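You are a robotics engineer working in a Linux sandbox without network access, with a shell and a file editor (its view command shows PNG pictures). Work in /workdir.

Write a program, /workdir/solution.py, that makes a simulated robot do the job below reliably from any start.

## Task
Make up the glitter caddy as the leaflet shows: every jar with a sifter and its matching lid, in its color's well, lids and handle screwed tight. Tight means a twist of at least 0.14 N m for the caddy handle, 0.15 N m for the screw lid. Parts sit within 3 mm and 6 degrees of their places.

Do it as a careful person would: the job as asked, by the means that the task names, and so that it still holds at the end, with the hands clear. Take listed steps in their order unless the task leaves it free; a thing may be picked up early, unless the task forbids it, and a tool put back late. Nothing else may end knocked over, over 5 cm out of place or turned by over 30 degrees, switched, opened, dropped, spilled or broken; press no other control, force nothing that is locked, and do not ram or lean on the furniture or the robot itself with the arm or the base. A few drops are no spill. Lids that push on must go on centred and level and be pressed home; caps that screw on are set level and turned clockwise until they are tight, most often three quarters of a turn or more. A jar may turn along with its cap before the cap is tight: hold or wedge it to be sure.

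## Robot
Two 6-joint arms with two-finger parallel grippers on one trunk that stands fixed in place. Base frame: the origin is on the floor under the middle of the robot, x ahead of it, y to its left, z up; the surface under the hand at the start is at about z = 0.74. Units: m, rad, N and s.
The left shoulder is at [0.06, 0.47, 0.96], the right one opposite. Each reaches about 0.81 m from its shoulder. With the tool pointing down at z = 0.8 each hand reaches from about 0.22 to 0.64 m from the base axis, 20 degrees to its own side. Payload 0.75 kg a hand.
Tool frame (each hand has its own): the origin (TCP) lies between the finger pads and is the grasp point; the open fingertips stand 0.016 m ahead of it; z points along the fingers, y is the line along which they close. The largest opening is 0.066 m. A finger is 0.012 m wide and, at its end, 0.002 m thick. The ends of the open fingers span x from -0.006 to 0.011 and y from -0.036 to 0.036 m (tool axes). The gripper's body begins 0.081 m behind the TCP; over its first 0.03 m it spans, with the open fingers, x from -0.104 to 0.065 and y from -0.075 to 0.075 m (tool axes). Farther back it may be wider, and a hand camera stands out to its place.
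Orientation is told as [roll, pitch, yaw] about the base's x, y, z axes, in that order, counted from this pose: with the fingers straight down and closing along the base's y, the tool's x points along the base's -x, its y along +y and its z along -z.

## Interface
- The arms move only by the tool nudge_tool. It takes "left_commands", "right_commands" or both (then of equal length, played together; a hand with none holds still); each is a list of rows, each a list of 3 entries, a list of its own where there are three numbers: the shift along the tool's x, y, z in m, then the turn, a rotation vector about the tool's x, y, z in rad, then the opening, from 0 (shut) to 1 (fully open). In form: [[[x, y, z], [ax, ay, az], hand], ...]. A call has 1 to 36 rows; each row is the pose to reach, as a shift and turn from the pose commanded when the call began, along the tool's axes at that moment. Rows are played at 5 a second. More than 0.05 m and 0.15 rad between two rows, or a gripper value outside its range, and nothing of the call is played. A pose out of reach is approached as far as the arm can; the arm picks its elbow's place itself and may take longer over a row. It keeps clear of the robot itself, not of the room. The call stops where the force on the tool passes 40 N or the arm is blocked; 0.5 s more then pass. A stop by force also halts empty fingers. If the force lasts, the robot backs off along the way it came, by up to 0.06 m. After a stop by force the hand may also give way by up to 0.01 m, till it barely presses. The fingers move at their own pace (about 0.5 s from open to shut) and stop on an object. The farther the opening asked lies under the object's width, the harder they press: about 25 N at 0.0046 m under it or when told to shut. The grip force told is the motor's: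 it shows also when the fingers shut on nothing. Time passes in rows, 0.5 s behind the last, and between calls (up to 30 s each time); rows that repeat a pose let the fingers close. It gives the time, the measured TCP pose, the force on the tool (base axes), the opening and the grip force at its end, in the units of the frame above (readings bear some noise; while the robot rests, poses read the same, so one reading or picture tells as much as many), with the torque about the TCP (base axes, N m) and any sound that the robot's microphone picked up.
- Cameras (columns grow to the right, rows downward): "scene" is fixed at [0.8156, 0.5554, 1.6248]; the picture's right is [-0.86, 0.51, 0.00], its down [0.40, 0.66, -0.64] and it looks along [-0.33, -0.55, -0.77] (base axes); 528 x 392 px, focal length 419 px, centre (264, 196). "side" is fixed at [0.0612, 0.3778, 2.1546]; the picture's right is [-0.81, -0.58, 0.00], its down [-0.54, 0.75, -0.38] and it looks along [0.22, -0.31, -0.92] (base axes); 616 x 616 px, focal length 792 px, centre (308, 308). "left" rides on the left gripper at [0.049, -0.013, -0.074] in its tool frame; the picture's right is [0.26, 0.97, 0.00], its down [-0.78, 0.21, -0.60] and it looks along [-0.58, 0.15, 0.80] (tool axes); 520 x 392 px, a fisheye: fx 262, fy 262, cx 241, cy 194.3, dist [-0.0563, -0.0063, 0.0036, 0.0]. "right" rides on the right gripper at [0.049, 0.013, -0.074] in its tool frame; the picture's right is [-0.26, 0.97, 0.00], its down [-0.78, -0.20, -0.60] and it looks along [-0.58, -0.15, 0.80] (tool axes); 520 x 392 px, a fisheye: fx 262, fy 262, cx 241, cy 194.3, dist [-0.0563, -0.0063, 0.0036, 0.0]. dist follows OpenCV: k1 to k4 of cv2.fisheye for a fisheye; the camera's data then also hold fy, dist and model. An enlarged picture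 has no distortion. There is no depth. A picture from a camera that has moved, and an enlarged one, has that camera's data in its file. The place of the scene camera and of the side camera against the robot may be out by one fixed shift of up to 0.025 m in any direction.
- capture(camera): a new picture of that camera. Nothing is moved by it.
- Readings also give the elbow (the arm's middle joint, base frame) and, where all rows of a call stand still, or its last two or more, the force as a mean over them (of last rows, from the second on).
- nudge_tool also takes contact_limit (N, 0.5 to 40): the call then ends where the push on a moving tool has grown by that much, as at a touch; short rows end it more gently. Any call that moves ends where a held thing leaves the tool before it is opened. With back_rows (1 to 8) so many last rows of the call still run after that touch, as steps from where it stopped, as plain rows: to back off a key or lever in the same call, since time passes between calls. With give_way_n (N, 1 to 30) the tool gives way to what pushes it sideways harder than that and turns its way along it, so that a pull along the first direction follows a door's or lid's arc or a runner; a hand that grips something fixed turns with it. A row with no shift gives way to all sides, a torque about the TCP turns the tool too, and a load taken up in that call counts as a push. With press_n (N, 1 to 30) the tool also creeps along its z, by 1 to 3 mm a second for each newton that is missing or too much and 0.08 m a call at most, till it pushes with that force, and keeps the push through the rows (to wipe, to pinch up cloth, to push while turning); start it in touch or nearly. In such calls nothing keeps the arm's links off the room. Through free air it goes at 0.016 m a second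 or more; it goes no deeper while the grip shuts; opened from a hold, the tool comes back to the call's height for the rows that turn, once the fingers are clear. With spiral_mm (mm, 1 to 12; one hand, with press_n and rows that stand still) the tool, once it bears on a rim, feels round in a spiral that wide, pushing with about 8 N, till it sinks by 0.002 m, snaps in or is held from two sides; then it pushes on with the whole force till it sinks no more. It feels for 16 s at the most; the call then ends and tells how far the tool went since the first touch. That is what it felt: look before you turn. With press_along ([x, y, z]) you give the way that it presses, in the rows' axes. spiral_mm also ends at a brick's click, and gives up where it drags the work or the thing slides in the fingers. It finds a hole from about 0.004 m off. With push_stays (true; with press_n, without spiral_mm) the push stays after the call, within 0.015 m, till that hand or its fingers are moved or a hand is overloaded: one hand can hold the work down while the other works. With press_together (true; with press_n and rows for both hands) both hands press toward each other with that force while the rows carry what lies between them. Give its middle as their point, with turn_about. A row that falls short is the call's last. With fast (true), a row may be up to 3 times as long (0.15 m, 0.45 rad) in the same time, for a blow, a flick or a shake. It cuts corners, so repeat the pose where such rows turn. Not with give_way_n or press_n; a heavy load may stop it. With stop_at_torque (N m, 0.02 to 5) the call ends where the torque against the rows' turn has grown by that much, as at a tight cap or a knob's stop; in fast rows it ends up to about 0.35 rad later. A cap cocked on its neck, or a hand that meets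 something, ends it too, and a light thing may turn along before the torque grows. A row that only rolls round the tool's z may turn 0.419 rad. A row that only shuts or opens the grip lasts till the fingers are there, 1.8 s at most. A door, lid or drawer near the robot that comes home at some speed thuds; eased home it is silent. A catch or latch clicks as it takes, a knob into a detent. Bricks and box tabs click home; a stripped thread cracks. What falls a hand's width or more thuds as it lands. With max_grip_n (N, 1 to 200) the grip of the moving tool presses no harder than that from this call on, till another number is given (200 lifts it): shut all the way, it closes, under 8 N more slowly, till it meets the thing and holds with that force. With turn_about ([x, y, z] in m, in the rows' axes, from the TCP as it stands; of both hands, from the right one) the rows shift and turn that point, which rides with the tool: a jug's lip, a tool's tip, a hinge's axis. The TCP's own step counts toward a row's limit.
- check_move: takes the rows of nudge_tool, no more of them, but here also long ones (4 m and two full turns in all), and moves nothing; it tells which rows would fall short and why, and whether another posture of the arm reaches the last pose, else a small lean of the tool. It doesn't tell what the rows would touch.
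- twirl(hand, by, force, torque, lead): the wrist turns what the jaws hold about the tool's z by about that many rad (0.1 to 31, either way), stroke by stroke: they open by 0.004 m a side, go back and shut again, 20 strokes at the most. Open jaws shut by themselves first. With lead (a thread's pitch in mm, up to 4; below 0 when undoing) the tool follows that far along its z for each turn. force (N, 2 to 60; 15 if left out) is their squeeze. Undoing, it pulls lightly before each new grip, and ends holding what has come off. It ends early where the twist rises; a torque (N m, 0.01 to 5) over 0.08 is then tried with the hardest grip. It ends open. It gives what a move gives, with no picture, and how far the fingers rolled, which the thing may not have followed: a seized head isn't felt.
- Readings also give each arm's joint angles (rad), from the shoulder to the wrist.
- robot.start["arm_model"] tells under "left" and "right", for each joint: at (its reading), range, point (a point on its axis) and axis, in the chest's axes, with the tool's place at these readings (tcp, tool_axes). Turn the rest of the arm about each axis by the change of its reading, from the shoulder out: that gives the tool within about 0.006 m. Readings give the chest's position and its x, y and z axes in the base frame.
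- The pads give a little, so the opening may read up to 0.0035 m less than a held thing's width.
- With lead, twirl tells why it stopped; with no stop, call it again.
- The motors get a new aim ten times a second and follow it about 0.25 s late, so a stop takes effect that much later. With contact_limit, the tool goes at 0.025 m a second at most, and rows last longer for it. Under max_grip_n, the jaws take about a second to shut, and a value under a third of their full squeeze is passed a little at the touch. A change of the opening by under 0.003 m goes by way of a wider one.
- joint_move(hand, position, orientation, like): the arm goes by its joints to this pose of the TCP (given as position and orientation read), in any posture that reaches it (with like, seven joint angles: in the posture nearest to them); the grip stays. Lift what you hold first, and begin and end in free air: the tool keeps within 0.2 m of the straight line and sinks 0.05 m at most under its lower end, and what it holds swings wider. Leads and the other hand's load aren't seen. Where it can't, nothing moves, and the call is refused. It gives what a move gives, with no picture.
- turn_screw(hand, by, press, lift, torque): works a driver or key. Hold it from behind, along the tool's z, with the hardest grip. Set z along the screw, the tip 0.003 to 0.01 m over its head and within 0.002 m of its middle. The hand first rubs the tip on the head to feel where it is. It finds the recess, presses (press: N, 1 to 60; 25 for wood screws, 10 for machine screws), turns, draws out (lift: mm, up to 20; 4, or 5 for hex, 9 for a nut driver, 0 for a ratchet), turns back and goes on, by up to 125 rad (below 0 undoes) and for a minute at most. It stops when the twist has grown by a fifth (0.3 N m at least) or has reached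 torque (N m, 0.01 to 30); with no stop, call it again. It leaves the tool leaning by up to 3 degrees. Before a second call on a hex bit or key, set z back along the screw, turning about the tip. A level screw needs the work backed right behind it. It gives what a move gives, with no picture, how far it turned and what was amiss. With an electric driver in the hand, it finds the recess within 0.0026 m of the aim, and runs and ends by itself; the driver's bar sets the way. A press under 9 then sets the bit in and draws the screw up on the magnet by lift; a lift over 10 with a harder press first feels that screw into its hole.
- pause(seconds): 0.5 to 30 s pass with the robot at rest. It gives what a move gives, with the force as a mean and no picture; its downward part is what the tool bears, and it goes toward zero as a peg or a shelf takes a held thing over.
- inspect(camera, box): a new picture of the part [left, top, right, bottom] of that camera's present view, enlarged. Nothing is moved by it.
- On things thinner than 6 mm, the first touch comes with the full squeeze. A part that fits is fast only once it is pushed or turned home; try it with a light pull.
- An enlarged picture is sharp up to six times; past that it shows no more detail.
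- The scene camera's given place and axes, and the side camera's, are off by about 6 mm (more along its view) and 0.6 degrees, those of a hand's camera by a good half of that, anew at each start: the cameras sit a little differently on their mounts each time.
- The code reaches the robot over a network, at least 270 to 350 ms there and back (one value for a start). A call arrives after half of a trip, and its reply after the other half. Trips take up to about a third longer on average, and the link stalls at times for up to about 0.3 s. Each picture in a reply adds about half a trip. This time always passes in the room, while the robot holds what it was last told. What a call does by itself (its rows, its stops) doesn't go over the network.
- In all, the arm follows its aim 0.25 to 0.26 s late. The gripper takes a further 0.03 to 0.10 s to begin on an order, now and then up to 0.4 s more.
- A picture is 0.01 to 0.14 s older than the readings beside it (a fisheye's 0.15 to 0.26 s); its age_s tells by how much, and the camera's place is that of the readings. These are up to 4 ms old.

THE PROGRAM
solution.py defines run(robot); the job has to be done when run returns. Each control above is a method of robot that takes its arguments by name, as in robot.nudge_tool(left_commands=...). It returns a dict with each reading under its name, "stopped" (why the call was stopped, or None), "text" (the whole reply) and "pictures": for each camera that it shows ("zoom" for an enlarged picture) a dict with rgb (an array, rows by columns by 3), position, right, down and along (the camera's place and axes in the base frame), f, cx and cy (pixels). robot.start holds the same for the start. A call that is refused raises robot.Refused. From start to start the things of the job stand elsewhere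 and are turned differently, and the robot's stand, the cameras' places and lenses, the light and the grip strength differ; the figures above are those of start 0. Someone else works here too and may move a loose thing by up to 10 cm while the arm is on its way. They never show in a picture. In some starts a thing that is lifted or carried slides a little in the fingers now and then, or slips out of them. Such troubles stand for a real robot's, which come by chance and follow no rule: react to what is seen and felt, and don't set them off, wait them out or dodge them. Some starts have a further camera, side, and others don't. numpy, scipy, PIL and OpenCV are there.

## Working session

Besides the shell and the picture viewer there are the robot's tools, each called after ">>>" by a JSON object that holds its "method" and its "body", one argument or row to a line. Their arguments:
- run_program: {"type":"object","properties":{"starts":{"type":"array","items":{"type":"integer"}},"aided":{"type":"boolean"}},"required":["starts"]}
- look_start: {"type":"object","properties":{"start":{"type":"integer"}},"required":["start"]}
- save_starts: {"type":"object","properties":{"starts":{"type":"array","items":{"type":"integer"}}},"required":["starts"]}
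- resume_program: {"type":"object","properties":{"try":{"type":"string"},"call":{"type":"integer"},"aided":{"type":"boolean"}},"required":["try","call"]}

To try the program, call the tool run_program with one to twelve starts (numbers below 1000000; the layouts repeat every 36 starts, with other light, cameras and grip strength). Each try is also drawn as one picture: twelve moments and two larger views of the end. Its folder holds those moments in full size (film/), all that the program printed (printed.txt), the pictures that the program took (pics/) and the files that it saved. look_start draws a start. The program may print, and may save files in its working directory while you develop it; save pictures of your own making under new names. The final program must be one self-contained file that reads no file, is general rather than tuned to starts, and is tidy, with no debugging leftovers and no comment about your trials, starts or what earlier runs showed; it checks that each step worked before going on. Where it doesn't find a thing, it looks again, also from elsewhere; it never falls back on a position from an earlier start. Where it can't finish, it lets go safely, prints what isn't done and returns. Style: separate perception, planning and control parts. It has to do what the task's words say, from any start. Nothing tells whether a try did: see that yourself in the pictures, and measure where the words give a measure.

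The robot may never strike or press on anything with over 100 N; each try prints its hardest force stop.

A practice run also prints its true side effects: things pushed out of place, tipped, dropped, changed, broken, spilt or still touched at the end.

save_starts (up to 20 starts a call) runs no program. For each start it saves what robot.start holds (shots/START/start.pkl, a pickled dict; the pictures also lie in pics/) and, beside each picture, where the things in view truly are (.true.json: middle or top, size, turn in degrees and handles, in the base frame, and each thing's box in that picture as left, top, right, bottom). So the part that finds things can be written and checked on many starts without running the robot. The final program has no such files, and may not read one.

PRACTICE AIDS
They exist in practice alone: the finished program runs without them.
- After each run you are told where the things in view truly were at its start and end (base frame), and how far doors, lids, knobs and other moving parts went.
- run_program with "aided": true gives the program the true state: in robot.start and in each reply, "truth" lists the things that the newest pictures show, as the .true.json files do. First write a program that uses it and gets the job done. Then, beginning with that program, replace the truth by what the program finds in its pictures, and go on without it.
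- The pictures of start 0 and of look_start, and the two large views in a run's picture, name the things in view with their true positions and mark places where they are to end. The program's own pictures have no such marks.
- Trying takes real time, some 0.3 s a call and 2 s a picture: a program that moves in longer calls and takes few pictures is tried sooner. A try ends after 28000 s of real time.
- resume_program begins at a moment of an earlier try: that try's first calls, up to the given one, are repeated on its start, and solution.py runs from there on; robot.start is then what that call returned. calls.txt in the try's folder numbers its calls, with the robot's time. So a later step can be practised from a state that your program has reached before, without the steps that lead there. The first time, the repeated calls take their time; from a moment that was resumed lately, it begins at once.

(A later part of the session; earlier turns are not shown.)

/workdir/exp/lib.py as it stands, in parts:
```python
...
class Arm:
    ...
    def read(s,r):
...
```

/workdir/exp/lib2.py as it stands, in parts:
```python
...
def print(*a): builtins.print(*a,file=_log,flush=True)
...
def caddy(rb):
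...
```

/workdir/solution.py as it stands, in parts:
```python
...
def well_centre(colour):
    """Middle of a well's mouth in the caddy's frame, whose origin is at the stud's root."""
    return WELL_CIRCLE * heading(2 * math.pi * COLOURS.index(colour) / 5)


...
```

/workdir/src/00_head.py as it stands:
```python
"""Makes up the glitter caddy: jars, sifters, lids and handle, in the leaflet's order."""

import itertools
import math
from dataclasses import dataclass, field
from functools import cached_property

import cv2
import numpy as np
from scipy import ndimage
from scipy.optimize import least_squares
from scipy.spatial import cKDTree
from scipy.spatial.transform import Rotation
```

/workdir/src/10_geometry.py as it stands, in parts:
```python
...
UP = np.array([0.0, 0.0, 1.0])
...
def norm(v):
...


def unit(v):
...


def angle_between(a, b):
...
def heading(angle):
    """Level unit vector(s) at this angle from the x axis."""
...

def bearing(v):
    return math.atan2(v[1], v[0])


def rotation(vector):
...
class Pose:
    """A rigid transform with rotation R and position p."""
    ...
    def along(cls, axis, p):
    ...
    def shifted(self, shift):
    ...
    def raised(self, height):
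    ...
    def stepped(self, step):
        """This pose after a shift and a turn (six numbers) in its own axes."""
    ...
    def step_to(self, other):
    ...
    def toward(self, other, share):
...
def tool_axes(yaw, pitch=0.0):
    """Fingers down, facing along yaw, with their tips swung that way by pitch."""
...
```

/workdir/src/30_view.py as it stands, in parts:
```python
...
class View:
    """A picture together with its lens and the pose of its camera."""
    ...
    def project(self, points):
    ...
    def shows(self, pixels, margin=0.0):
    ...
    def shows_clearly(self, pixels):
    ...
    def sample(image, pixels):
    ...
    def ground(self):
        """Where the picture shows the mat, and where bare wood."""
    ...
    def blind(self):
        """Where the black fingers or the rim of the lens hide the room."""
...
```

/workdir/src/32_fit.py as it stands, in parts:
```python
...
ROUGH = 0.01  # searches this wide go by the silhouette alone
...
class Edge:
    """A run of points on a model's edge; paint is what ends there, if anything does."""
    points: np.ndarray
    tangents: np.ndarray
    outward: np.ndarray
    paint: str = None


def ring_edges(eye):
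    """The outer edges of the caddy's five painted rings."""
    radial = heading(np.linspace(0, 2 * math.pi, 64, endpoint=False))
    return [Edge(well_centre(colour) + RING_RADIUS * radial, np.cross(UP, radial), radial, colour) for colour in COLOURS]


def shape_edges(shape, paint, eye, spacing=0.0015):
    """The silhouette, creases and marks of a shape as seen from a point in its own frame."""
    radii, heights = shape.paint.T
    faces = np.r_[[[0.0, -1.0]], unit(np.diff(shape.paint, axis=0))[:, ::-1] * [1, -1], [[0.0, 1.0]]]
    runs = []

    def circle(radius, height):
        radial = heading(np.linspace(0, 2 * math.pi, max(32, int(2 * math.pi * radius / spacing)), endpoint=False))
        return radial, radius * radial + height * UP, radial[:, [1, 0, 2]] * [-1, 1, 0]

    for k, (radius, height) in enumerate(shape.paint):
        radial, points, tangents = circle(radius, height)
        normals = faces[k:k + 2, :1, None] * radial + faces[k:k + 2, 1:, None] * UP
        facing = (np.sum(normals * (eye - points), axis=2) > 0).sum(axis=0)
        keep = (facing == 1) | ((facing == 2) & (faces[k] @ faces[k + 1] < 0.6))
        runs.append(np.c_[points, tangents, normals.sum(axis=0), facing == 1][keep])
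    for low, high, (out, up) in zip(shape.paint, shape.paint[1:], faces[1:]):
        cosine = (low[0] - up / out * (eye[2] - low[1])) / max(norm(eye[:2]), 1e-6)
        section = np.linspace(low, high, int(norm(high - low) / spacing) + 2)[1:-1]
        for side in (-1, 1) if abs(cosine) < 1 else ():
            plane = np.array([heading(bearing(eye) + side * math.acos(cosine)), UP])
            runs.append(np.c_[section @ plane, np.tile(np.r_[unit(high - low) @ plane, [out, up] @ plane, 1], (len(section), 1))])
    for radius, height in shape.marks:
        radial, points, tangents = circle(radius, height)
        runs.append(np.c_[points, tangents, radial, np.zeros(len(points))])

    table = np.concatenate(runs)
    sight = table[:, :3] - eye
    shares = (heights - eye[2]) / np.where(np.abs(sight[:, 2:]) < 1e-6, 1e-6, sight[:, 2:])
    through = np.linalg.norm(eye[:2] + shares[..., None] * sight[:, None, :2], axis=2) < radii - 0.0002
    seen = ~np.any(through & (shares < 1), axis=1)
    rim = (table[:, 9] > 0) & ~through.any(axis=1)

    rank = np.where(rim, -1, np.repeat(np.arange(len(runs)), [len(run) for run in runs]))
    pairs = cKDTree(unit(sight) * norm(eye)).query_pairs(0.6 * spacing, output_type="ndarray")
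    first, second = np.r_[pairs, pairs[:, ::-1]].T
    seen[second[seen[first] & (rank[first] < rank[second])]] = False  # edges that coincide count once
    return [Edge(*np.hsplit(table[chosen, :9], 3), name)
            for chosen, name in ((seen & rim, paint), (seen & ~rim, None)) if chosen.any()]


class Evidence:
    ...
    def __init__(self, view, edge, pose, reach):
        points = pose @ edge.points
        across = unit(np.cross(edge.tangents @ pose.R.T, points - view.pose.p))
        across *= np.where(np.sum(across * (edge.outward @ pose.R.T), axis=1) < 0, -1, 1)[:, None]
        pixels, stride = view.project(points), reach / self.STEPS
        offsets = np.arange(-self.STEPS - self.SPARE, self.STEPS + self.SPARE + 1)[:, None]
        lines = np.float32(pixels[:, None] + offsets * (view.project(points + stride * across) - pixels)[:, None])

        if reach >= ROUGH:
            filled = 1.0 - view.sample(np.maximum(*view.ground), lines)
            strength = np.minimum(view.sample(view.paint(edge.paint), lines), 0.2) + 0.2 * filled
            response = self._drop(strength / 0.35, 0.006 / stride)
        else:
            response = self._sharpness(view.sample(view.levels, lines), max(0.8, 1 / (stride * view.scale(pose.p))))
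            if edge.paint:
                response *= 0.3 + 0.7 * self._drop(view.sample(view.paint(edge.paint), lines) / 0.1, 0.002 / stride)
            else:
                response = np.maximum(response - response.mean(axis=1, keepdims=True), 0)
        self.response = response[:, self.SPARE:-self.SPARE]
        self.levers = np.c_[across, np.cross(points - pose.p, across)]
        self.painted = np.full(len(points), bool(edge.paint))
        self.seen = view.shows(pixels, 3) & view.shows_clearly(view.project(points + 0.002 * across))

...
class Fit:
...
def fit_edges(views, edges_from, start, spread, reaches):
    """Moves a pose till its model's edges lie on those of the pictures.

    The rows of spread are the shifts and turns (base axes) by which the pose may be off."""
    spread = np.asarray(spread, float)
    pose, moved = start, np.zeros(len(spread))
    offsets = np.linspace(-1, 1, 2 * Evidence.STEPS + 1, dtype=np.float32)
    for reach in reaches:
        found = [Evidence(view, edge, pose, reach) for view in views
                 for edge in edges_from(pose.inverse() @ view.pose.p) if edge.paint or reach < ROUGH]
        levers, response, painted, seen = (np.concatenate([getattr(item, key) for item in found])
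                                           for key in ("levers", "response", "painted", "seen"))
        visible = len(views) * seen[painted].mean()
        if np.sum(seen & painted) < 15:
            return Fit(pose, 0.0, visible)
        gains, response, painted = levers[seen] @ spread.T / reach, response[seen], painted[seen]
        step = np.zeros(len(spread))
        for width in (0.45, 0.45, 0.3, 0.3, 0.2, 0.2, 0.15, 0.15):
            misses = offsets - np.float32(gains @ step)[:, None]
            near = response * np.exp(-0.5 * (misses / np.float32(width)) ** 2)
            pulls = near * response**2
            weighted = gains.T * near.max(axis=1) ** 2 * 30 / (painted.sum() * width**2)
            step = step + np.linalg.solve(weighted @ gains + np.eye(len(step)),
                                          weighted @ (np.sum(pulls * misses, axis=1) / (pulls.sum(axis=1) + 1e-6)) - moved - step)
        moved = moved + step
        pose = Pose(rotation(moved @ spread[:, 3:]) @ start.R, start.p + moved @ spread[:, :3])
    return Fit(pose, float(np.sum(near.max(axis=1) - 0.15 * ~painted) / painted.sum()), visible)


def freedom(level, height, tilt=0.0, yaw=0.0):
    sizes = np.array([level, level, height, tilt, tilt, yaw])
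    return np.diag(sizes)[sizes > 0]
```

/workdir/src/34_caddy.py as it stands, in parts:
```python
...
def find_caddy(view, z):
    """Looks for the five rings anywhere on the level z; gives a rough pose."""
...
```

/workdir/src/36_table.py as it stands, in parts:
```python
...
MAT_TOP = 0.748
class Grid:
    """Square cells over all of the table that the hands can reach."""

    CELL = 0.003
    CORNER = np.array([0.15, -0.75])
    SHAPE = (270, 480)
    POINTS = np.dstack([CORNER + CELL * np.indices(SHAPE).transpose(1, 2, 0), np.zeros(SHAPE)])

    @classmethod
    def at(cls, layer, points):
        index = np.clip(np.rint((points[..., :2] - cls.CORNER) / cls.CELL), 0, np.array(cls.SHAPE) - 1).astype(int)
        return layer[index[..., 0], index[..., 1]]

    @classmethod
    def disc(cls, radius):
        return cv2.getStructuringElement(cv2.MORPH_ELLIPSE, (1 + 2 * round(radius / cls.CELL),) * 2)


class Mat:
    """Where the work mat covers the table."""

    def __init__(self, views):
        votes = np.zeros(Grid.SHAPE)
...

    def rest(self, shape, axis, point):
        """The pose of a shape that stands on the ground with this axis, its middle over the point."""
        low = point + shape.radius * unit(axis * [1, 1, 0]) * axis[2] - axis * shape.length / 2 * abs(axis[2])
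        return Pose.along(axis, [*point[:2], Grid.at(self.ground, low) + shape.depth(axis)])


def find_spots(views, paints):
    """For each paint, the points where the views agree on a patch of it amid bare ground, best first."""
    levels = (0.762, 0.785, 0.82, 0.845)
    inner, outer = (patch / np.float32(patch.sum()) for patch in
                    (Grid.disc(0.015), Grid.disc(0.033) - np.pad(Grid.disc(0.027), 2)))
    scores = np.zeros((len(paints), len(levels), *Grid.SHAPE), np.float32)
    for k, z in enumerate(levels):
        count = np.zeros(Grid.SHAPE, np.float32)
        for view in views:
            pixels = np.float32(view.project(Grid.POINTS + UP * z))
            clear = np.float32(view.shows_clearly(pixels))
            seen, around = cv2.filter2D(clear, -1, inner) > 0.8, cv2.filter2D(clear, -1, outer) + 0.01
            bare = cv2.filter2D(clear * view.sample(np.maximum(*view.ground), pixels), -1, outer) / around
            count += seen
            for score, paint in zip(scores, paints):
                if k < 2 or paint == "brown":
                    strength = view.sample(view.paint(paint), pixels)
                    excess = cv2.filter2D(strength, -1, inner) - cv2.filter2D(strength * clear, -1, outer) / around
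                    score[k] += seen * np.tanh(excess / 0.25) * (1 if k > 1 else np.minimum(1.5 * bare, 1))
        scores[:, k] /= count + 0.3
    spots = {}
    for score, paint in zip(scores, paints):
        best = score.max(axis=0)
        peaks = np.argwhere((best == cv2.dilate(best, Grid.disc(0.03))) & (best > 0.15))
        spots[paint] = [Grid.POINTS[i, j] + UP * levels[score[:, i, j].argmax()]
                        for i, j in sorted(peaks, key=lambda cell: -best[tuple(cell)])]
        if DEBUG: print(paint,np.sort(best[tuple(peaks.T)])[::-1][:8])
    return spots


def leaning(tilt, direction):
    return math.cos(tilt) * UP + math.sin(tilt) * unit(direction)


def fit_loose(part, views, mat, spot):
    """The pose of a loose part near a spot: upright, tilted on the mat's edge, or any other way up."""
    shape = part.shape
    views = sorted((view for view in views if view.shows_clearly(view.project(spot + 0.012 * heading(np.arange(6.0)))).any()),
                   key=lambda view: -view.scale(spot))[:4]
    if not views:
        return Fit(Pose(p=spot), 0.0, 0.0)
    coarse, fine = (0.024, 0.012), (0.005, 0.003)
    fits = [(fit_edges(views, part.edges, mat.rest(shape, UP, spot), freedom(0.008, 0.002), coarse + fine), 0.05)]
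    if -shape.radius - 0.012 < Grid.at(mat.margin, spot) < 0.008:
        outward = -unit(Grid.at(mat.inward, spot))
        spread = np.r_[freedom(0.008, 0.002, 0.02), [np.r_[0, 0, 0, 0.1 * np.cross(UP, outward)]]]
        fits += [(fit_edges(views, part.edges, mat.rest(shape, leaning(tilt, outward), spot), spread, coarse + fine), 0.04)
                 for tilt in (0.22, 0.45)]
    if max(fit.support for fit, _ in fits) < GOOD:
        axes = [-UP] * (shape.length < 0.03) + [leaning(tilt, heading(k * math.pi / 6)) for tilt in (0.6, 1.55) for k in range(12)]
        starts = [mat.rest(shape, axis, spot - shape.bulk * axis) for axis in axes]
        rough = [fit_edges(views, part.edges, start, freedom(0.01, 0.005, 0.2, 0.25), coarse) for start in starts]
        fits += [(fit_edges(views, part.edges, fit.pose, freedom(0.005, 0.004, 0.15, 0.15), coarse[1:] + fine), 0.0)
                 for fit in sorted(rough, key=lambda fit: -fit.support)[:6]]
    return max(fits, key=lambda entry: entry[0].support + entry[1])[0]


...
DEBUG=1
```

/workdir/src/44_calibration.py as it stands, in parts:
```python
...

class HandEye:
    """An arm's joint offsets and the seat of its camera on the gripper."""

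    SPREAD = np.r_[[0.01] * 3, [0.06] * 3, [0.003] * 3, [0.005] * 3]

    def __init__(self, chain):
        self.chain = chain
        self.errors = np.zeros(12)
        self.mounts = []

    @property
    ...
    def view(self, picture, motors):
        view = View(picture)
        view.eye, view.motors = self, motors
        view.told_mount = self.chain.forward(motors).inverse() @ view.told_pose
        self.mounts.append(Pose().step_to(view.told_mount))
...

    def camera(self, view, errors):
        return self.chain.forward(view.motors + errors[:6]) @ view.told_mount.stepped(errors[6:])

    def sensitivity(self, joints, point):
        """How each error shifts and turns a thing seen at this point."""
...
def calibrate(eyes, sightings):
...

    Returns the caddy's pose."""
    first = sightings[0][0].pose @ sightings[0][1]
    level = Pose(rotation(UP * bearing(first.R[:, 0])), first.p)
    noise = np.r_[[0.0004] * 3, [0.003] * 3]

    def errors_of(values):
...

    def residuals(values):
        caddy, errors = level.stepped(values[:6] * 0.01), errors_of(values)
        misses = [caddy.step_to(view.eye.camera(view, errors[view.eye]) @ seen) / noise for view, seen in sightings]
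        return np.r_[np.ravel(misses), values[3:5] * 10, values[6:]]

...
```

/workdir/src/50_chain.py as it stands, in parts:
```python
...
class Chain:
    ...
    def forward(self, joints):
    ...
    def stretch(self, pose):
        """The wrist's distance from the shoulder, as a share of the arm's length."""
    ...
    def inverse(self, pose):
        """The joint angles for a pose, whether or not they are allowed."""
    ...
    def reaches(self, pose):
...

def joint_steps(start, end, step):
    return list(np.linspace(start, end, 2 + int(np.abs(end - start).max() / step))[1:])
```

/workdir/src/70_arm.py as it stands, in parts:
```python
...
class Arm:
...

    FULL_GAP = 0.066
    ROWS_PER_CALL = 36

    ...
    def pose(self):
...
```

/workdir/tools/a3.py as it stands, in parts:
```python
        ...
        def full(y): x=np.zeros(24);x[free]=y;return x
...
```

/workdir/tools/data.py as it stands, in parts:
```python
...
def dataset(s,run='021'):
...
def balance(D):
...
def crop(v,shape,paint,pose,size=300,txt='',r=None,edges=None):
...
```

View /workdir/view/a.png

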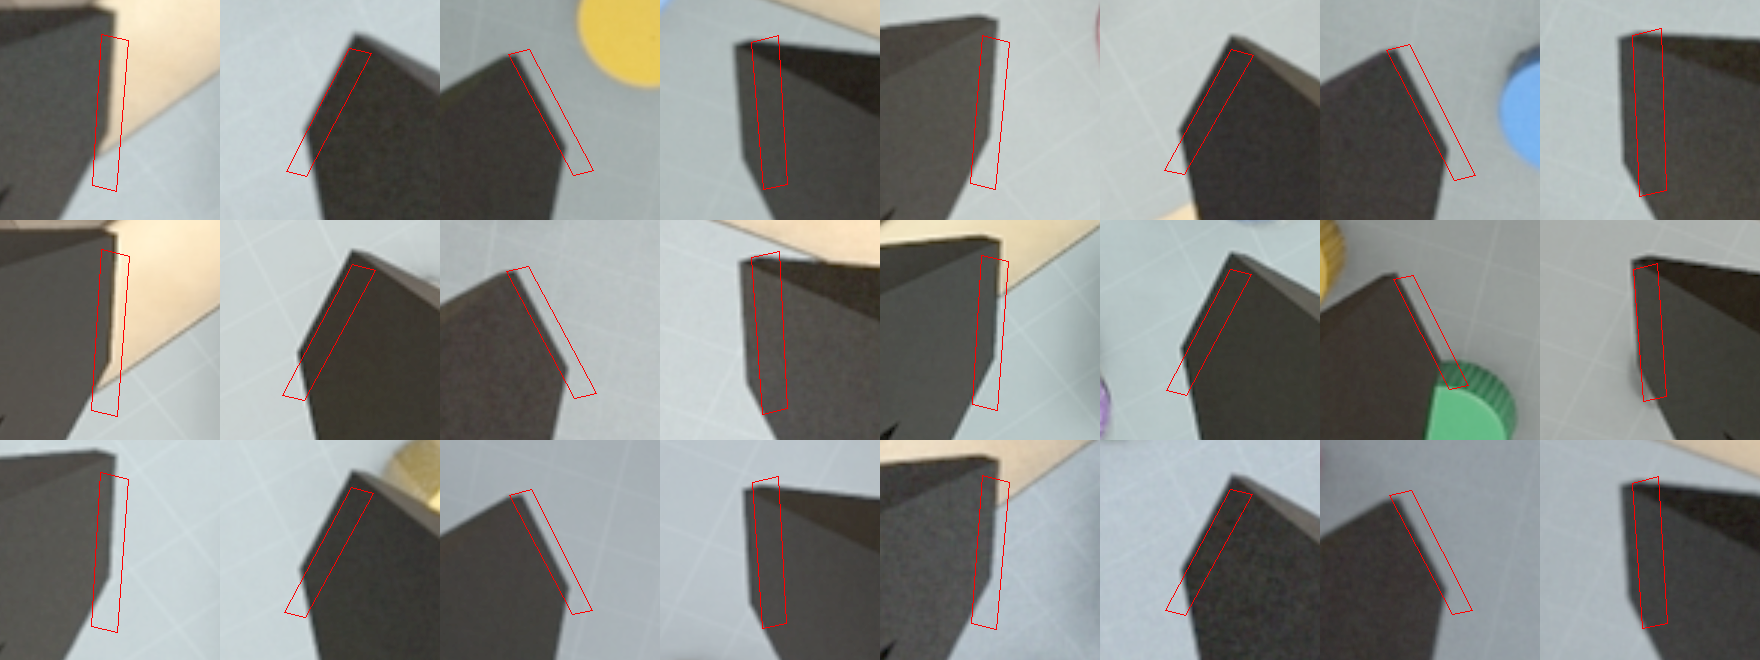

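```bash
cd /workdir
cat > src/20_parts.py <<'E'
# ======================================================================
# The parts
# ======================================================================

COLOURS = ("pink", "gold", "green", "blue", "purple")  # anticlockwise round the caddy

WELL_CIRCLE = 0.062
RING_RADIUS = 0.0315
CADDY_HEIGHT = 0.022
CADDY_RADIUS = 0.100


def well_centre(colour):
    """Middle of a well's mouth in the caddy's frame, whose origin is at the stud's root."""
    return WELL_CIRCLE * heading(2 * math.pi * COLOURS.index(colour) / 5)


class Shape:
    """A solid of revolution about z with its origin at half height, given in millimetres.

    body is its outer profile, paint that of what shows its colour and marks are further
    visible circles, all as (radius, height over the foot). Most of its colour is seen at
    the height bulk, the pads take it at the height grip, and in its place its middle
    stands at the height seat over the origin of what carries it."""

    def __init__(self, name, body, paint=None, marks=(), bulk=0, grip=0, seat=0):
        self.name = name
        self.length = body[-1][1] / 1000
        self.body, self.paint, self.marks = (np.reshape(profile, (-1, 2)) / 1000 - [0, self.length / 2]
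                                             for profile in (body, paint or body, marks))
        self.radius = self.body[:, 0].max()
        self.bulk, self.grip = bulk / 1000 - self.length / 2, grip / 1000 - self.length / 2
        self.seat = seat / 1000

    def depth(self, axis):
        """How far its lowest point lies under its middle."""
        return float(np.max(self.body @ [norm(axis[:2]), -axis[2]]))

    @cache
    def skin(self, spacing):
        """Points all over its surface."""
        profile = np.r_[[[0, -self.length / 2]], self.body, [[0, self.length / 2]]]
        section = np.concatenate([np.linspace(a, b, 2 + int(norm(b - a) / spacing))[1:] for a, b in zip(profile, profile[1:])])
        return np.concatenate([radius * circle(1 + int(2 * math.pi * radius / spacing)) + height * UP for radius, height in section])


JAR = Shape("jar", [(22, 0), (22, 40), (18, 43.5), (18, 56)],
            paint=[(20.4, 2), (20.4, 39.8), (15.6, 42.2), (15.6, 46.5)],
            marks=[(22, 0), (22.1, 20), (22.1, 36), (18.6, 45.3), (15.9, 55.5)], bulk=24, grip=31, seat=12)
SIFTER = Shape("sifter", [(14.5, 0), (14.5, 5.5), (18, 5.6), (18, 15.4)], marks=[(1.6, 15.7)], bulk=13, grip=13, seat=30)
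LID = Shape("lid", [(23, 0), (23, 22)], paint=[(22.6, 0), (22.6, 21.5)], bulk=16, grip=13, seat=29)
HANDLE = Shape("handle", [(10, 0), (10, 14.3), (7, 24), (7, 78.5), (14.5, 90), (16.7, 95), (17, 99), (15.5, 104),
                          (11.5, 108.7), (4, 112)], bulk=98, grip=98, seat=56)
STUD = Shape("stud", [(4, 0), (4, 12)], grip=10)
PETAL = Shape("petal", [(38, 0), (38, 22)])


@dataclass(eq=False)
class Part:
    shape: Shape
    paint: str
    pose: Pose = None  # None while it has to be looked for
    placed: bool = False
    views: list = field(default_factory=list)  # pictures that show it where it lies

    def __str__(self):
        return f"{self.paint} {self.shape.name}"

    @property
    def spot(self):
        return self.pose @ (UP * self.shape.bulk)

    def edges(self, eye):
        return shape_edges(self.shape, self.paint, eye)


E
sed -i 's/from functools import cached_property/from functools import cache, cached_property/' src/00_head.py
python3 - <<'E'
s=open('src/10_geometry.py').read()
s=s.replace('''def bearing(v):''','''def circle(count):
    return heading(np.arange(count) * 2 * math.pi / count)


def level(v):
    return np.asarray(v) * [1.0, 1.0, 0.0]


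def leaning(tilt, direction):
    return math.cos(tilt) * UP + math.sin(tilt) * unit(direction)


def bearing(v):''')
open('src/10_geometry.py','w').write(s)
s=open('src/32_fit.py').read()
s=s.replace("radial = heading(np.linspace(0, 2 * math.pi, 64, endpoint=False))","radial = circle(64)")
s=s.replace("    def circle(radius, height):\n        radial = heading(np.linspace(0, 2 * math.pi, max(32, int(2 * math.pi * radius / spacing)), endpoint=False))","    def ring(radius, height):\n        radial = circle(max(32, int(2 * math.pi * radius / spacing)))").replace("= circle(radius, height)","= ring(radius, height)")
s=s.replace('''    paint: str = None

''','''    paint: str = None

    def clear_of(self, eye, shape, pose):
        """The part of this edge that a shape at this pose doesn't hide."""
        local = pose.inverse()
        keep = ~hidden_and_backed(shape, local @ eye, local @ self.points, 0.0005)[0]
        return Edge(self.points[keep], self.tangents[keep], self.outward[keep], self.paint)


def hidden_and_backed(shape, eye, points, margin):
    """Whether the shape lies before each point, and whether it lies behind it."""
    radii, heights = shape.paint.T
    sight = points - eye
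    shares = (heights - eye[2]) / np.where(np.abs(sight[:, 2:]) < 1e-6, 1e-6, sight[:, 2:])
    through = np.linalg.norm(eye[:2] + shares[..., None] * sight[:, None, :2], axis=2) < radii + margin
    return np.any(through & (shares < 1), axis=1), np.any(through & (shares >= 1), axis=1)

''')
s=s.replace('''    radii, heights = shape.paint.T
    faces =''','''    faces =''')
i=s.index("    sight = table[:, :3] - eye");j=s.index("    rank = ")
s=s[:i]+'''    hidden, backed = hidden_and_backed(shape, eye, table[:, :3], -0.0002)
    seen, rim = ~hidden, (table[:, 9] > 0) & ~backed
'''+s[j:].replace("unit(sight) * norm(eye)","unit(table[:, :3] - eye) * norm(eye)")
s=s.replace("if edge.paint or reach < ROUGH]","\n                 if len(edge.points) > 3 and (edge.paint or reach < ROUGH)]\n        if not any(item.painted.any() for item in found):\n            return Fit(pose, 0.0, 0.0)").replace("view.pose.p) \n","view.pose.p)\n").replace(''' for chosen, name in ((seen & rim, paint), (seen & ~rim, None)) if chosen.any()]''',''' for chosen, name in ((seen & rim, paint), (seen & ~rim, None))]''')
s=s.replace('''def freedom(level, height, tilt=0.0, yaw=0.0):
    sizes = np.array([level, level, height''','''def freedom(across, height, tilt=0.0, yaw=0.0):
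    sizes = np.array([across, across, height''')
open('src/32_fit.py','w').write(s)

s=open('src/36_table.py').read()
s=s.replace("        if DEBUG: print(paint,np.sort(best[tuple(peaks.T)])[::-1][:8])\n","").replace("unit(axis * [1, 1, 0])","unit(level(axis))")
s=s[:s.index('def leaning')]+'''def find_clutter(views, mat, known):
    """How high things other than the known ones (point clouds) can stand on each cell.

    A column ends where some picture shows bare ground behind it."""
    masks, covered, free = [], np.zeros(Grid.SHAPE, bool), np.zeros(Grid.SHAPE, bool)
    for view in views:
        pixels = view.project(Grid.POINTS + UP * MAT_TOP)
        wood, unknown = cv2.erode(view.ground[1], np.ones((3, 3), np.uint8)), view.blind.copy()
        on_mat = pixels[(mat.margin > 0.006) & view.shows(pixels, -20)]
        if len(on_mat):
            cv2.fillConvexPoly(wood, cv2.convexHull(np.int32(on_mat)), 0)
        for cloud in known:
            middle = cloud.mean(axis=0)
            if view.shows(view.project(middle), -150):
                cv2.fillConvexPoly(unknown, cv2.convexHull(np.int32(view.project(cloud + 0.008 * unit(cloud - middle)))), 1)
        masks.append(cv2.morphologyEx(view.ground[0] | wood, cv2.MORPH_OPEN, np.ones((7, 7), np.uint8)) * (1 - unknown))
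        seen = view.shows(pixels, 3) & (view.sample(unknown, pixels) == 0)
        covered |= seen
        free |= seen & (view.sample(masks[-1], pixels) > 0)
    covered &= ~free & (Grid.POINTS[..., 0] > Grid.POINTS[mat.margin > 0, 0].min())
    covered = cv2.morphologyEx(np.uint8(covered), cv2.MORPH_OPEN, np.ones((2, 2), np.uint8)) > 0
    covered &= (np.abs(mat.margin) > 0.012)

    steps = np.arange(MAT_TOP, MAT_TOP + 0.25, 0.008)
    columns = Grid.POINTS[covered][None] + steps[:, None, None] * UP
    tops = np.full(columns.shape[1], steps[-1])
    for view, mask in zip(views, masks):
        pixels = view.project(columns)
        column, row = np.moveaxis(np.int32(np.clip(pixels + 0.5, 0, [view.width - 1, view.height - 1])), -1, 0)
        tops = np.minimum(tops, np.where(view.shows(pixels) & (mask[row, column] > 0), steps[:, None], np.inf).min(axis=0))
    heights = np.zeros(Grid.SHAPE)
    heights[covered] = tops
    return heights


'''
open('src/36_table.py','w').write(s)
E
cat > src/38_locate.py <<'E'
# ======================================================================
# Perception: where a part is
# ======================================================================

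COARSE, FINE = (0.024, 0.012), (0.005, 0.003)
SEEN = {JAR: 0.36, SIFTER: 0.5, LID: 0.55, HANDLE: 0.33}  # the least support of a loose part
PLAIN = {JAR: 0.55, SIFTER: 0.68, LID: 0.7, HANDLE: 0.48}  # with this much, no other attitude is tried


def views_of(views, spot):
    """The sharpest few of the views that show a spot."""
    around = spot + 0.012 * circle(6)
    showing = [view for view in views if view.shows_clearly(view.project(around)).mean() > 0.6]
    return sorted(showing, key=lambda view: norm(view.pose.p - spot) / view.f)[:4]


def fit_loose(part, views, world, spot):
    """The pose of a loose part near a spot: upright, tilted on the mat's edge, or any other way up."""
    shape, mat = part.shape, world.mat
    if not views:
        return Fit(Pose(p=spot), 0.0, 0.0)
    upright = fit_edges(views, part.edges, world.rest(part, UP, spot), freedom(0.008, 0.002), COARSE + FINE)
    margin = Grid.at(mat.margin, upright.pose.p)
    fits = [(upright, -0.05 if 0.005 - shape.body[0, 0] < margin < -0.005 else 0.06)]
    if -shape.radius - 0.008 < margin < 0.008:
        outward = -unit(Grid.at(mat.inward, upright.pose.p))
        spread = np.r_[freedom(0.008, 0.002, 0.02), [np.r_[0, 0, 0, 0.1 * np.cross(UP, outward)]]]
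        fits += [(fit_edges(views, part.edges, world.rest(part, leaning(tilt, outward), spot), spread, COARSE + FINE), 0.04)
                 for tilt in (0.22, 0.45)]
    if max(fit.support for fit, _ in fits) < PLAIN[shape]:
        axes = [-UP] * (shape in (SIFTER, LID)) + [leaning(tilt, way) for tilt in (0.6, 1.55) for way in circle(12)]
        starts = [world.rest(part, axis, spot - shape.bulk * axis) for axis in axes]
        rough = [fit_edges(views, part.edges, start, freedom(0.01, 0.005, 0.2, 0.25), COARSE) for start in starts]
        fits += [(fit_edges(views, part.edges, fit.pose, freedom(0.005, 0.004, 0.15, 0.15), COARSE[1:] + FINE), 0.0)
                 for fit in sorted(rough, key=lambda fit: -fit.support)[:6]]
    return max(fits, key=lambda entry: entry[0].support + entry[1])[0]


def fit_near(views, edges_from, start, spread, scatter):
    """The best of the fits begun at a pose and at steps (rows like spread's) to both sides of it."""
    def merit(fit):
        step = np.r_[fit.pose.p - start.p, np.cross(start.z, fit.pose.z)]
        return fit.support - 0.01 * min(np.sum(np.linalg.lstsq(np.transpose(spread), step, rcond=None)[0] ** 2), 12)

    steps = np.r_[np.zeros((1, 6)), scatter, -np.asarray(scatter)]
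    return max((fit_edges(views, edges_from, Pose(rotation(step[3:]) @ start.R, start.p + step[:3]), spread, FINE + (0.002,))
                for step in steps), key=merit)


def fit_held(part, view, tool, hold):
    """Where a part sits between the fingers; it may have slid, or swung about the pads."""
    start = tool @ hold
    arm = -part.shape.grip * start.z
    shifts = np.c_[tool.R.T, np.zeros((3, 3))] * [[0.002], [0.001], [0.002]]
    turns = np.array([0.05 * tool.R[:, 1], (0.05 if part.shape is HANDLE else 0.015) * np.cross(tool.R[:, 1], start.z)])
    spread = np.r_[shifts, np.c_[np.cross(turns, arm), turns]]
    scatter = np.r_[1.5 * spread[[0, 2, 3]], 4 * spread[[0, 2, 3]]]
    return fit_near([view], part.edges, start, spread, scatter)


def unhidden(edges_from, pose, covers):
    """A model's edges without what the covering parts hide of it at about this pose."""
    def edges(eye):
        left = edges_from(eye)
        for cover in covers:
            left = [edge.clear_of(eye, cover.shape, pose.inverse() @ cover.pose) for edge in left]
        return left
    return edges


class World:
    """What is known of the table, the caddy and the parts."""

    def __init__(self):
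        self.jars = {colour: Part(JAR, colour) for colour in COLOURS}
        self.sifters = {colour: Part(SIFTER, "white") for colour in COLOURS}
        self.lids = {colour: Part(LID, colour) for colour in COLOURS}
        self.handle = Part(HANDLE, "brown")
        self.caddy = self.mat = None
        self.clutter = np.zeros(Grid.SHAPE)

    @property
    def parts(self):
        return [*self.lids.values(), *self.jars.values(), *self.sifters.values(), self.handle]

    @property
    def loose(self):
        return [part for part in self.parts if part.pose and not part.placed]

    def others(self, part):
        return [other for other in self.parts if other.pose and other is not part]

    def seat(self, part):
        """Where a part belongs."""
        if part is self.handle:
            return Pose(p=self.caddy.p + UP * HANDLE.seat)
        colour = next(c for c in COLOURS if part in (self.jars[c], self.sifters[c], self.lids[c]))
        base = self.caddy @ well_centre(colour) if part.shape is JAR else self.jars[colour].pose.p
        return Pose(p=base + UP * part.shape.seat)

    def move_caddy(self, pose):
        for part in self.parts:
            if part.placed:
                part.pose = pose @ self.caddy.inverse() @ part.pose
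        self.caddy = pose

    def clouds(self, without=None):
        petals = [PETAL.skin(0.002) + well_centre(colour) - UP * CADDY_HEIGHT / 2 for colour in COLOURS]
        hub = [PETAL.skin(0.002) - UP * CADDY_HEIGHT / 2] + [STUD.skin(0.002) + UP * STUD.length / 2] * (without is not STUD)
        return [self.caddy @ cloud for cloud in petals + hub] + [part.pose @ part.shape.skin(0.002) for part in self.others(without)]

    def heights(self, without=None):
        """The top of the ground, the caddy or a part over each cell."""
        heights, points = self.mat.ground.copy(), np.concatenate(self.clouds(without))
        np.maximum.at(heights, Grid.index(points), points[:, 2])
        return heights

    def rest(self, part, axis, point):
        """The pose of a part that stands on the ground with this axis, its middle over the point."""
        shape = part.shape
        low = point + shape.radius * unit(level(axis)) * axis[2] - axis * shape.length / 2 * abs(axis[2])
        return Pose.along(axis, [*point[:2], Grid.at(self.mat.ground, low) + shape.depth(axis)])

    def find_parts(self, views):
        """Forgets the loose parts that the views show to be gone, and looks for all that are missing."""
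        for part in self.loose:
            showing = views_of(views, part.spot)
            fit = fit_edges(showing, part.edges, part.pose, freedom(0.002, 0.001), FINE) if showing else None
            if fit and fit.visible > 0.8 and fit.support < 0.6 * SEEN[part.shape]:
                part.pose = None
        missing = [part for part in self.parts if not part.pose]
        spots = find_spots(views, sorted({part.paint for part in missing})) if missing else {}

        @cache
        def fit_at(shape, paint, rank):
            return fit_loose(Part(shape, paint), views_of(views, spots[paint][rank]), self, spots[paint][rank])

        for part in missing:
            ranks = [rank for rank, spot in enumerate(spots[part.paint]) if self._vacant(spot)][:6 if part.shape is SIFTER else 3]
            fits = [fit_at(part.shape, part.paint, rank) for rank in ranks]
            fits = [fit for fit in fits if fit.support > SEEN[part.shape] and fit.visible > 0.9 and self._vacant(fit.pose.p)]
            if fits:
                part.pose = max(fits, key=lambda fit: fit.support - 0.1 / fit.visible).pose
                part.views = views_of(views, part.spot)

    def _vacant(self, point):
        return (norm(level(point - self.caddy.p)) > CADDY_RADIUS - 0.01 and point[0] < 0.86
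                and all(norm(level(point - part.spot)) > 0.028 for part in self.loose))


E
cat > src/60_plan.py <<'E'
# ======================================================================
# Planning: grasps, places and paths
# ======================================================================

FULL_GAP = 0.066
PAD = np.array([0.0015, 0.0, 0.009])  # the middle of the pads' ends in the tool's frame
LIFT = 0.06
SLANTS = np.radians([0, 10, -10, 20, -20, 30, -30, 38, -38, 46, -46, 55, -55, 65, -65, 80, -80, 95, -95, 135, -135])
SEATING_SLANT = {JAR: np.radians([-21, 39]), SIFTER: np.radians([-11, 31]), LID: (-0.01, 0.01), HANDLE: (-0.01, 0.01)}


@cache
def gripper_points(gap):
    """Points on the gripper's skin, with a margin round its body."""
    z = np.array([16, 10, 3, -5, -14, -24, -38, -50, -65])
    half_width = np.interp(-z, [-16, 50, 65], [7, 28, 24])
    thickness = np.interp(-z, [-16, 38], [2.5, 23])
    fingers = [np.c_[1.5 + edge * half_width, side * (gap * 500 + depth * thickness), z]
               for edge in (-1, 0, 1) for side in (-1, 1) for depth in (0, 1)]
    rail = itertools.product((-25, 0, 25), range(-80, 81, 16), (-74, -105))
    camera = itertools.product((40, 70), (-25, 0, 25), (-64, -90))
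    housing = itertools.product((-115, -95, -75, -55, -35), (-36, -12, 12, 36), (-99, -150))
    wrist = itertools.product((-35, 35), (-35, 0, 35), (-150, -200))
    return np.concatenate(fingers + [list(box) for box in (rail, camera, housing, wrist)]) / 1000


def holding(shape, slant):
    """A part's pose in the tool's frame when the fingers lean against its axis by the slant."""
    R = rotation([0, slant, 0]) @ np.diag([1.0, -1.0, -1.0])
    return Pose(R, PAD - R[:, 2] * shape.grip)


def open_gap(shape, room):
    return min(FULL_GAP, 2 * (shape.radius + room))


class Obstacles:
    """Height maps of all that stands on the table, grown by a margin."""

    def __init__(self, world, without=None, across=0.003, above=0.0015):
        self.sure, self.unsure = (cv2.dilate(layer, Grid.disc(across)) + above for layer in (world.heights(without), world.clutter))

    def cost(self, points):
        """About 1 for a solid collision; less for a graze, or where clutter only may be."""
        index, z = Grid.index(points), points[..., 2]
        sure = np.clip((self.sure[index] - z) / 0.004, 0, 1)
        unsure = np.clip((self.unsure[index] - z) / 0.008, 0, 1) * np.interp(z, [0.77, 0.84], [0.8, 0.2])
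        return float(sure.max() + unsure.max() + sure.mean() + unsure.mean())


@dataclass
class Stance:
    cost: float
    tool: Pose


def best_stance(chain, pose, hold, gap, obstacles, roll=0.0):
    """The best way round a part's axis for the hand to hold it at this pose, if there is one."""
    stances, points = [], gripper_points(gap)
    for turn in np.arange(24) * math.pi / 12:
        tool = pose @ Pose(rotation(UP * turn)) @ hold.inverse()
        if tool.z[2] < -0.25 and chain.reaches(tool) and chain.reaches(tool.raised(LIFT)):
            joints = chain.inverse(tool)
            if abs(joints[5]) < 2.7:
                cloud = tool @ points
                strain = 8 * max(0.0, chain.stretch(tool) - 0.93) + 0.1 * abs(joints[3]) + 0.04 * abs(joints[5] - roll)
                stances.append(Stance(10 * obstacles.cost(np.r_[cloud, cloud - 0.03 * tool.z]) + strain + (1 + tool.z[2]), tool))
    return min(stances, key=lambda stance: stance.cost, default=None)


@dataclass
class Transfer:
    """One arm takes a part at the grasp and brings it to the goal."""
    cost: float
    side: str
    grasp: Pose
    slant: float
    goal: Pose
    seats: bool


class Planner:
    TOLERABLE = 5.0

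    def __init__(self, world, chains):
        self.world, self.chains = world, chains

    def grasp(self, part, side, slant, obstacles=None, roll=0.0):
        return best_stance(self.chains[side], part.pose, holding(part.shape, slant), open_gap(part.shape, 0.009),
                           obstacles or Obstacles(self.world, part), roll)

    def release(self, part, side, hold, goal, obstacles=None):
        return best_stance(self.chains[side], goal, hold, open_gap(part.shape, 0.003), obstacles or Obstacles(self.world, part))

    def transfer(self, part, keep_out=None):
        """The next move of a part: to its seat if one grasp does it, else to a better spot on the mat.

        With keep_out (points), it only moves away from those."""
        obstacles = Obstacles(self.world, part)
        grasps = {(side, slant): self.grasp(part, side, slant, obstacles) for side in self.chains for slant in SLANTS}
        grasps = {key: stance for key, stance in grasps.items() if stance}

        def options(goal, keys, extra, seats=False):
            for side, slant in keys:
                release = self.release(part, side, holding(part.shape, slant), goal, obstacles)
                if release:
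                    cost = grasps[side, slant].cost + release.cost + 0.5 * abs(slant) + extra
                    yield Transfer(cost, side, grasps[side, slant].tool, slant, goal, seats)

        def stages():
            if keep_out is None:
                low, high = SEATING_SLANT[part.shape]
                yield options(self.world.seat(part), [key for key in grasps if low < key[1] < high], 0.0, True)
            spots = self._free_spots(part, keep_out)
            for cost, spot in spots:
                yield options(self.world.rest(part, UP, spot), grasps, 1.5 + cost)
            for cost, spot in spots if part.pose.z[2] < 0.8 else ():
                for side, chain in self.chains.items():
                    lying = self.world.rest(part, unit(np.cross(UP, spot - chain.shoulder)), spot)
                    yield options(lying, [key for key in grasps if key[0] == side], 4.0 + cost)

        found = []
        for count, stage in enumerate(stages()):
            found += stage
            if count % 5 == 0 and any(option.cost < self.TOLERABLE - 2 * option.seats for option in found):
                break
        return min(found, key=lambda option: option.cost, default=None)

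    def put_down(self, part, side, hold):
        """A free spot, upright or else lying, for a part that is in the hand."""
        obstacles = Obstacles(self.world, part)
        for axis in (UP, *circle(4)):
            for _, spot in self._free_spots(part):
                goal = self.world.rest(part, axis, spot)
                release = self.release(part, side, hold, goal, obstacles)
                if release and release.cost < self.TOLERABLE:
                    return goal
        return None

    def _free_spots(self, part, keep_out=None):
        """Roomy spots on the mat with their costs, those first that the screwing arm reaches best."""
        taken = (self.world.heights(part) > MAT_TOP + 0.002) | (self.world.clutter > 0)
        room = ndimage.distance_transform_edt(~taken) * Grid.CELL
        for point in [self.world.caddy.p] if keep_out is None else keep_out:
            room = np.minimum(room, Grid.distances(point) - CADDY_RADIUS)
        reach = Grid.distances(self.chains[SCREWING_SIDE].shoulder)
        costs = 20 * np.maximum(0.06 - room, 0) + 6 * np.maximum(reach - 0.53, 0) + Grid.distances(part.pose.p)
        costs[(room < 0.034) | (self.world.mat.margin < 0.028)] = np.inf
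        spots = []
        while len(spots) < 30 and np.isfinite(costs.min()):
            cell = np.unravel_index(costs.argmin(), costs.shape)
            spots.append((costs[cell], Grid.POINTS[cell]))
            costs[Grid.distances(Grid.POINTS[cell]) < 0.05] = np.inf
        return spots

    def caddy_track(self):
        """Points from the caddy to where one hand reaches every well from straight above."""
        world, helper = self.world, self.chains[HELPING_SIDE]
        allowed = (Grid.distances(self.chains[SCREWING_SIDE].shoulder) < STATION_REACH) & (world.mat.margin > 0.08)
        clear = ndimage.distance_transform_edt(world.clutter == 0) * Grid.CELL

        def cost(track):
            return (norm(level(track[-1] - helper.shoulder)) + 0.02 * len(self.in_the_way(track))
                    + max(0.0, CADDY_RADIUS - Grid.at(world.mat.margin, track[-1]))
                    + 3 * max(0.0, CADDY_RADIUS + 0.01 - Grid.at(clear, track[-1])))

        stations = Grid.POINTS[::2, ::2][allowed[::2, ::2]] + UP * world.caddy.p[2]
        return min((np.linspace(world.caddy.p, station, 8) for station in stations), key=cost)

    def in_the_way(self, track):
        def gap(part):
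            ends = part.pose @ np.outer([-0.5, 0, 0.5], UP * part.shape.length)
            return np.linalg.norm(level(track[:, None] - ends), axis=2).min() - CADDY_RADIUS - part.shape.radius
        return [part for part in self.world.loose if gap(part) < 0.006]


def route(chain, joints, goal, points, obstacles):
    """Joint angles from here to a pose, over what is in the way and no higher than that takes."""
    start, options = chain.forward(joints), []
    lowest = min(start.p[2], goal.p[2])
    for rise in np.arange(0, 0.3, 0.015):
        first, last = (chain.nearest(pose.raised(max(0.0, lowest + rise - pose.p[2]))) for pose in (start, goal))
        cruise = joint_steps(chain.inverse(first), chain.inverse(last), np.array([0.02, 0.03, 0.04, 0.08, 0.06, 0.15]))
        cost = obstacles.cost(np.array([chain.forward(step) @ points for step in cruise]))
        options.append((cost + 0.5 * rise, first, cruise, last))
        if cost == 0:
            break
    _, first, cruise, last = min(options, key=lambda option: option[0])
    return [chain.line(start, first), cruise, chain.line(last, goal)]


def viewpoint(chain, mount, point, distance, slant=0.2, swing=0.0):
    """A tool pose from which the hand's camera looks down at a point, no steeper than the slant."""
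    aim = unit(mount.z + 0.5 * UP)
    for extra in np.arange(0, 1.2, 0.05):
        R = tool_axes(bearing(point - chain.shoulder) + swing, slant + extra - angle_between(aim, UP))
        tool = Pose(R, point - R @ (mount.p + distance * aim))
        if chain.reaches(tool):
            return tool
    return chain.nearest(Pose(tool_axes(bearing(point - chain.shoulder), 0.3), point + UP * (distance - 0.08)))


def calibration_postures(eye, point, count):
    """Postures whose views of a point tell most about an arm's errors."""
    chain, mount, options = eye.chain, eye.mount, []
    for pitch, lean, roll, distance in itertools.product((0, 0.35, 0.7, 1.0), (-0.35, 0, 0.35),
                                                         (-1.6, -0.8, 0, 0.8, 1.6), (0.2, 0.28, 0.36)):
        R = tool_axes(bearing(point - chain.shoulder), pitch) @ rotation([lean, 0, 0]) @ rotation([0, 0, roll])
        tool = Pose(R, point - R @ (mount.p + distance * unit(mount.z + 0.6 * UP)))
        steep = unit((tool @ mount).p - point)[2] > 0.6
        if steep and chain.reaches(tool) and 0.86 < tool.p[2] < 1.1 and tool.p[0] < point[0] + 0.02:
            joints = chain.inverse(tool)
            gains = np.c_[eye.sensitivity(joints, point) * HandEye.SPREAD, np.diag([0.05, 0.05, 0.05, 0, 0, 0.1])]
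            gains /= SIGHTING_NOISE[:, None]
            options.append((joints, gains.T @ gains))
    known, postures = np.eye(18), []
    while options and len(postures) < count:
        joints, gain = options.pop(int(np.argmax([np.linalg.slogdet(known + option[1])[1] for option in options])))
        known = known + gain
        postures.append(joints)
    return sorted(postures, key=lambda joints: joints[5])


E
python3 - <<'E'
s=open('src/60_plan.py').read()
s=s.replace("FULL_GAP = 0.066\n",'SCREWING_SIDE, HELPING_SIDE = "right", "left"\nSTATION_REACH = 0.505  # from the screwing arm\'s shoulder to the caddy\'s stud\nFULL_GAP = 0.066\n')
open('src/60_plan.py','w').write(s)
s=open('src/36_table.py').read()
i=s.index("    @classmethod\n    def at");j=s.index("    @classmethod\n    def disc")
s=s[:i]+'''    @classmethod
    def index(cls, points):
        cells = np.clip(np.rint((points[..., :2] - cls.CORNER) / cls.CELL), 0, np.array(cls.SHAPE) - 1).astype(int)
        return cells[..., 0], cells[..., 1]

    @classmethod
    def at(cls, layer, points):
        return layer[cls.index(points)]

    @classmethod
    def distances(cls, point):
        return np.hypot(cls.POINTS[..., 0] - point[0], cls.POINTS[..., 1] - point[1])

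'''+s[j:]
i=s.index("\n    def rest(self");j=s.index("\n\ndef find_spots")
s=s[:i]+s[j:]
open('src/36_table.py','w').write(s)
open('src/37_caddy.py','w').write('''def find_caddy(view):
    """Looks for the five rings anywhere on the table."""
    grid = Grid.POINTS + UP * (MAT_TOP + CADDY_HEIGHT)
    pixels, disc = view.project(grid), np.float32(Grid.disc(0.029))
    maps = [np.sqrt(np.abs(cv2.filter2D(np.minimum(view.sample(view.paint(colour), pixels), 0.2) * view.shows(pixels), -1, disc)))
            for colour in COLOURS]
    options = []
    for yaw in np.radians(np.arange(0, 360, 5)):
        turn = rotation(UP * yaw)
        total = sum(np.roll(paint, np.rint(-(turn @ well_centre(colour))[:2] / Grid.CELL).astype(int), (0, 1))
                    for colour, paint in zip(COLOURS, maps)) * (grid[..., 0] < 0.72)
        options.append((total.max(), Pose(turn, grid[np.unravel_index(total.argmax(), total.shape)])))
    rough = max(options, key=lambda option: option[0])[1]
    return fit_edges([view], ring_edges, rough, freedom(0.02, 0.02, 0.15, 0.15), (0.016, 0.012, 0.008, 0.005, 0.003, 0.002))


''')
import os;os.remove('src/34_caddy.py')
s=open('src/44_calibration.py').read()
s=s.replace("class HandEye:","SIGHTING_NOISE = np.r_[[0.0004] * 3, [0.003] * 3]\n\n\nclass HandEye:").replace("    noise = np.r_[[0.0004] * 3, [0.003] * 3]\n","").replace("/ noise","/ SIGHTING_NOISE").replace("[0.003] * 3, [0.005] * 3]","0.003, 0.003, 0.006, [0.005] * 3]")
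s=s.replace("        self.mounts = []\n","        self.cast = np.zeros(2)\n        self.mounts = []\n").replace("view = View(picture)\n","view = View(picture, cast=self.cast)\n").replace("@ view.told_pose","@ view.pose")
s=s.replace('''    def camera(self''','''    def balance(self, views):
        """Takes the camera's colour cast from how it shows the mat."""
        samples = []
        for view in views:
            chroma = np.dstack(view.chroma) - MAT_CHROMA
            grey = np.all(np.abs(chroma) < [0.09, 0.13], axis=2) & (view.rgb.min(axis=2) > 80) & (view.rgb.max(axis=2) < 190)
            samples.append(chroma[grey] + view.cast)
        self.cast = np.median(np.concatenate(samples + [[self.cast]]), axis=0)

    def camera(self''')
s=s.replace('''    Returns the caddy's pose."""''','''    Returns the caddy's pose and by how far each sighting misses it."""''').replace("level = Pose(","flat = Pose(").replace("level.stepped","flat.stepped")
s=s.replace("    return flat.stepped(values[:6] * 0.01 * [1, 1, 1, 0, 0, 1])\n","""    caddy = flat.stepped(values[:6] * 0.01 * [1, 1, 1, 0, 0, 1])
    return caddy, [norm((view.eye.camera(view, view.eye.errors) @ seen).p - caddy.p) for view, seen in sightings]
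""").replace("first.p)\n","[*first.p[:2], MAT_TOP + CADDY_HEIGHT])\n").replace("values[3:5] * 10","values[2:5] * [3, 10, 10]")
open('src/44_calibration.py','w').write(s)
s=open('src/50_chain.py').read()
s=s.replace('''

def joint_steps(start, end, step):
    return list(np.linspace(start, end, 2 + int(np.abs(end - start).max() / step))[1:])
''','''
    def nearest(self, pose):
        """The pose, drawn in toward the shoulder where it is out of reach."""
        wrist = pose.p - self.hand * pose.z - self.shoulder
        limit = math.sqrt(max((0.975 * (self.upper + self.fore)) ** 2 - wrist[2] ** 2, 0.01))
        return pose.shifted(unit(level(wrist)) * min(0.0, limit - norm(wrist[:2])))

    def line(self, start, end):
        """Joint angles along the straight line between two poses."""
        step = start.step_to(end)
        count = 1 + int(max(norm(step[:3]) / 0.012, norm(step[3:]) / 0.1))
        return [self.inverse(start.toward(end, (i + 1) / count)) for i in range(count)]


def joint_steps(start, end, step):
    return list(np.linspace(start, end, 2 + int(np.max(np.abs(end - start) / step)))[1:])
''')
open('src/50_chain.py','w').write(s)
E
grep -n "^cal " runs/021_start*/log.txt
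```

```text
runs/021_start0/log.txt:35:cal 0.6913056373596191 [4.94 7.12 0.59 0.   0.   0.72]
runs/021_start13/log.txt:34:cal 0.9637863636016846 [-2.54  3.04 -0.83  0.    0.    0.3 ]
runs/021_start18/log.txt:36:cal 0.7445135116577148 [-3.58 -7.13  0.49  0.    0.   -1.12]
runs/021_start23/log.txt:35:cal 0.821465253829956 [-2.08  2.43 -0.19  0.    0.    0.36]
runs/021_start4/log.txt:36:cal 0.6473195552825928 [-3.75 -3.64 -0.35  0.    0.    0.38]
runs/021_start7/log.txt:34:cal 0.7510576248168945 [2.22 3.08 0.63 0.   0.   0.27]
```

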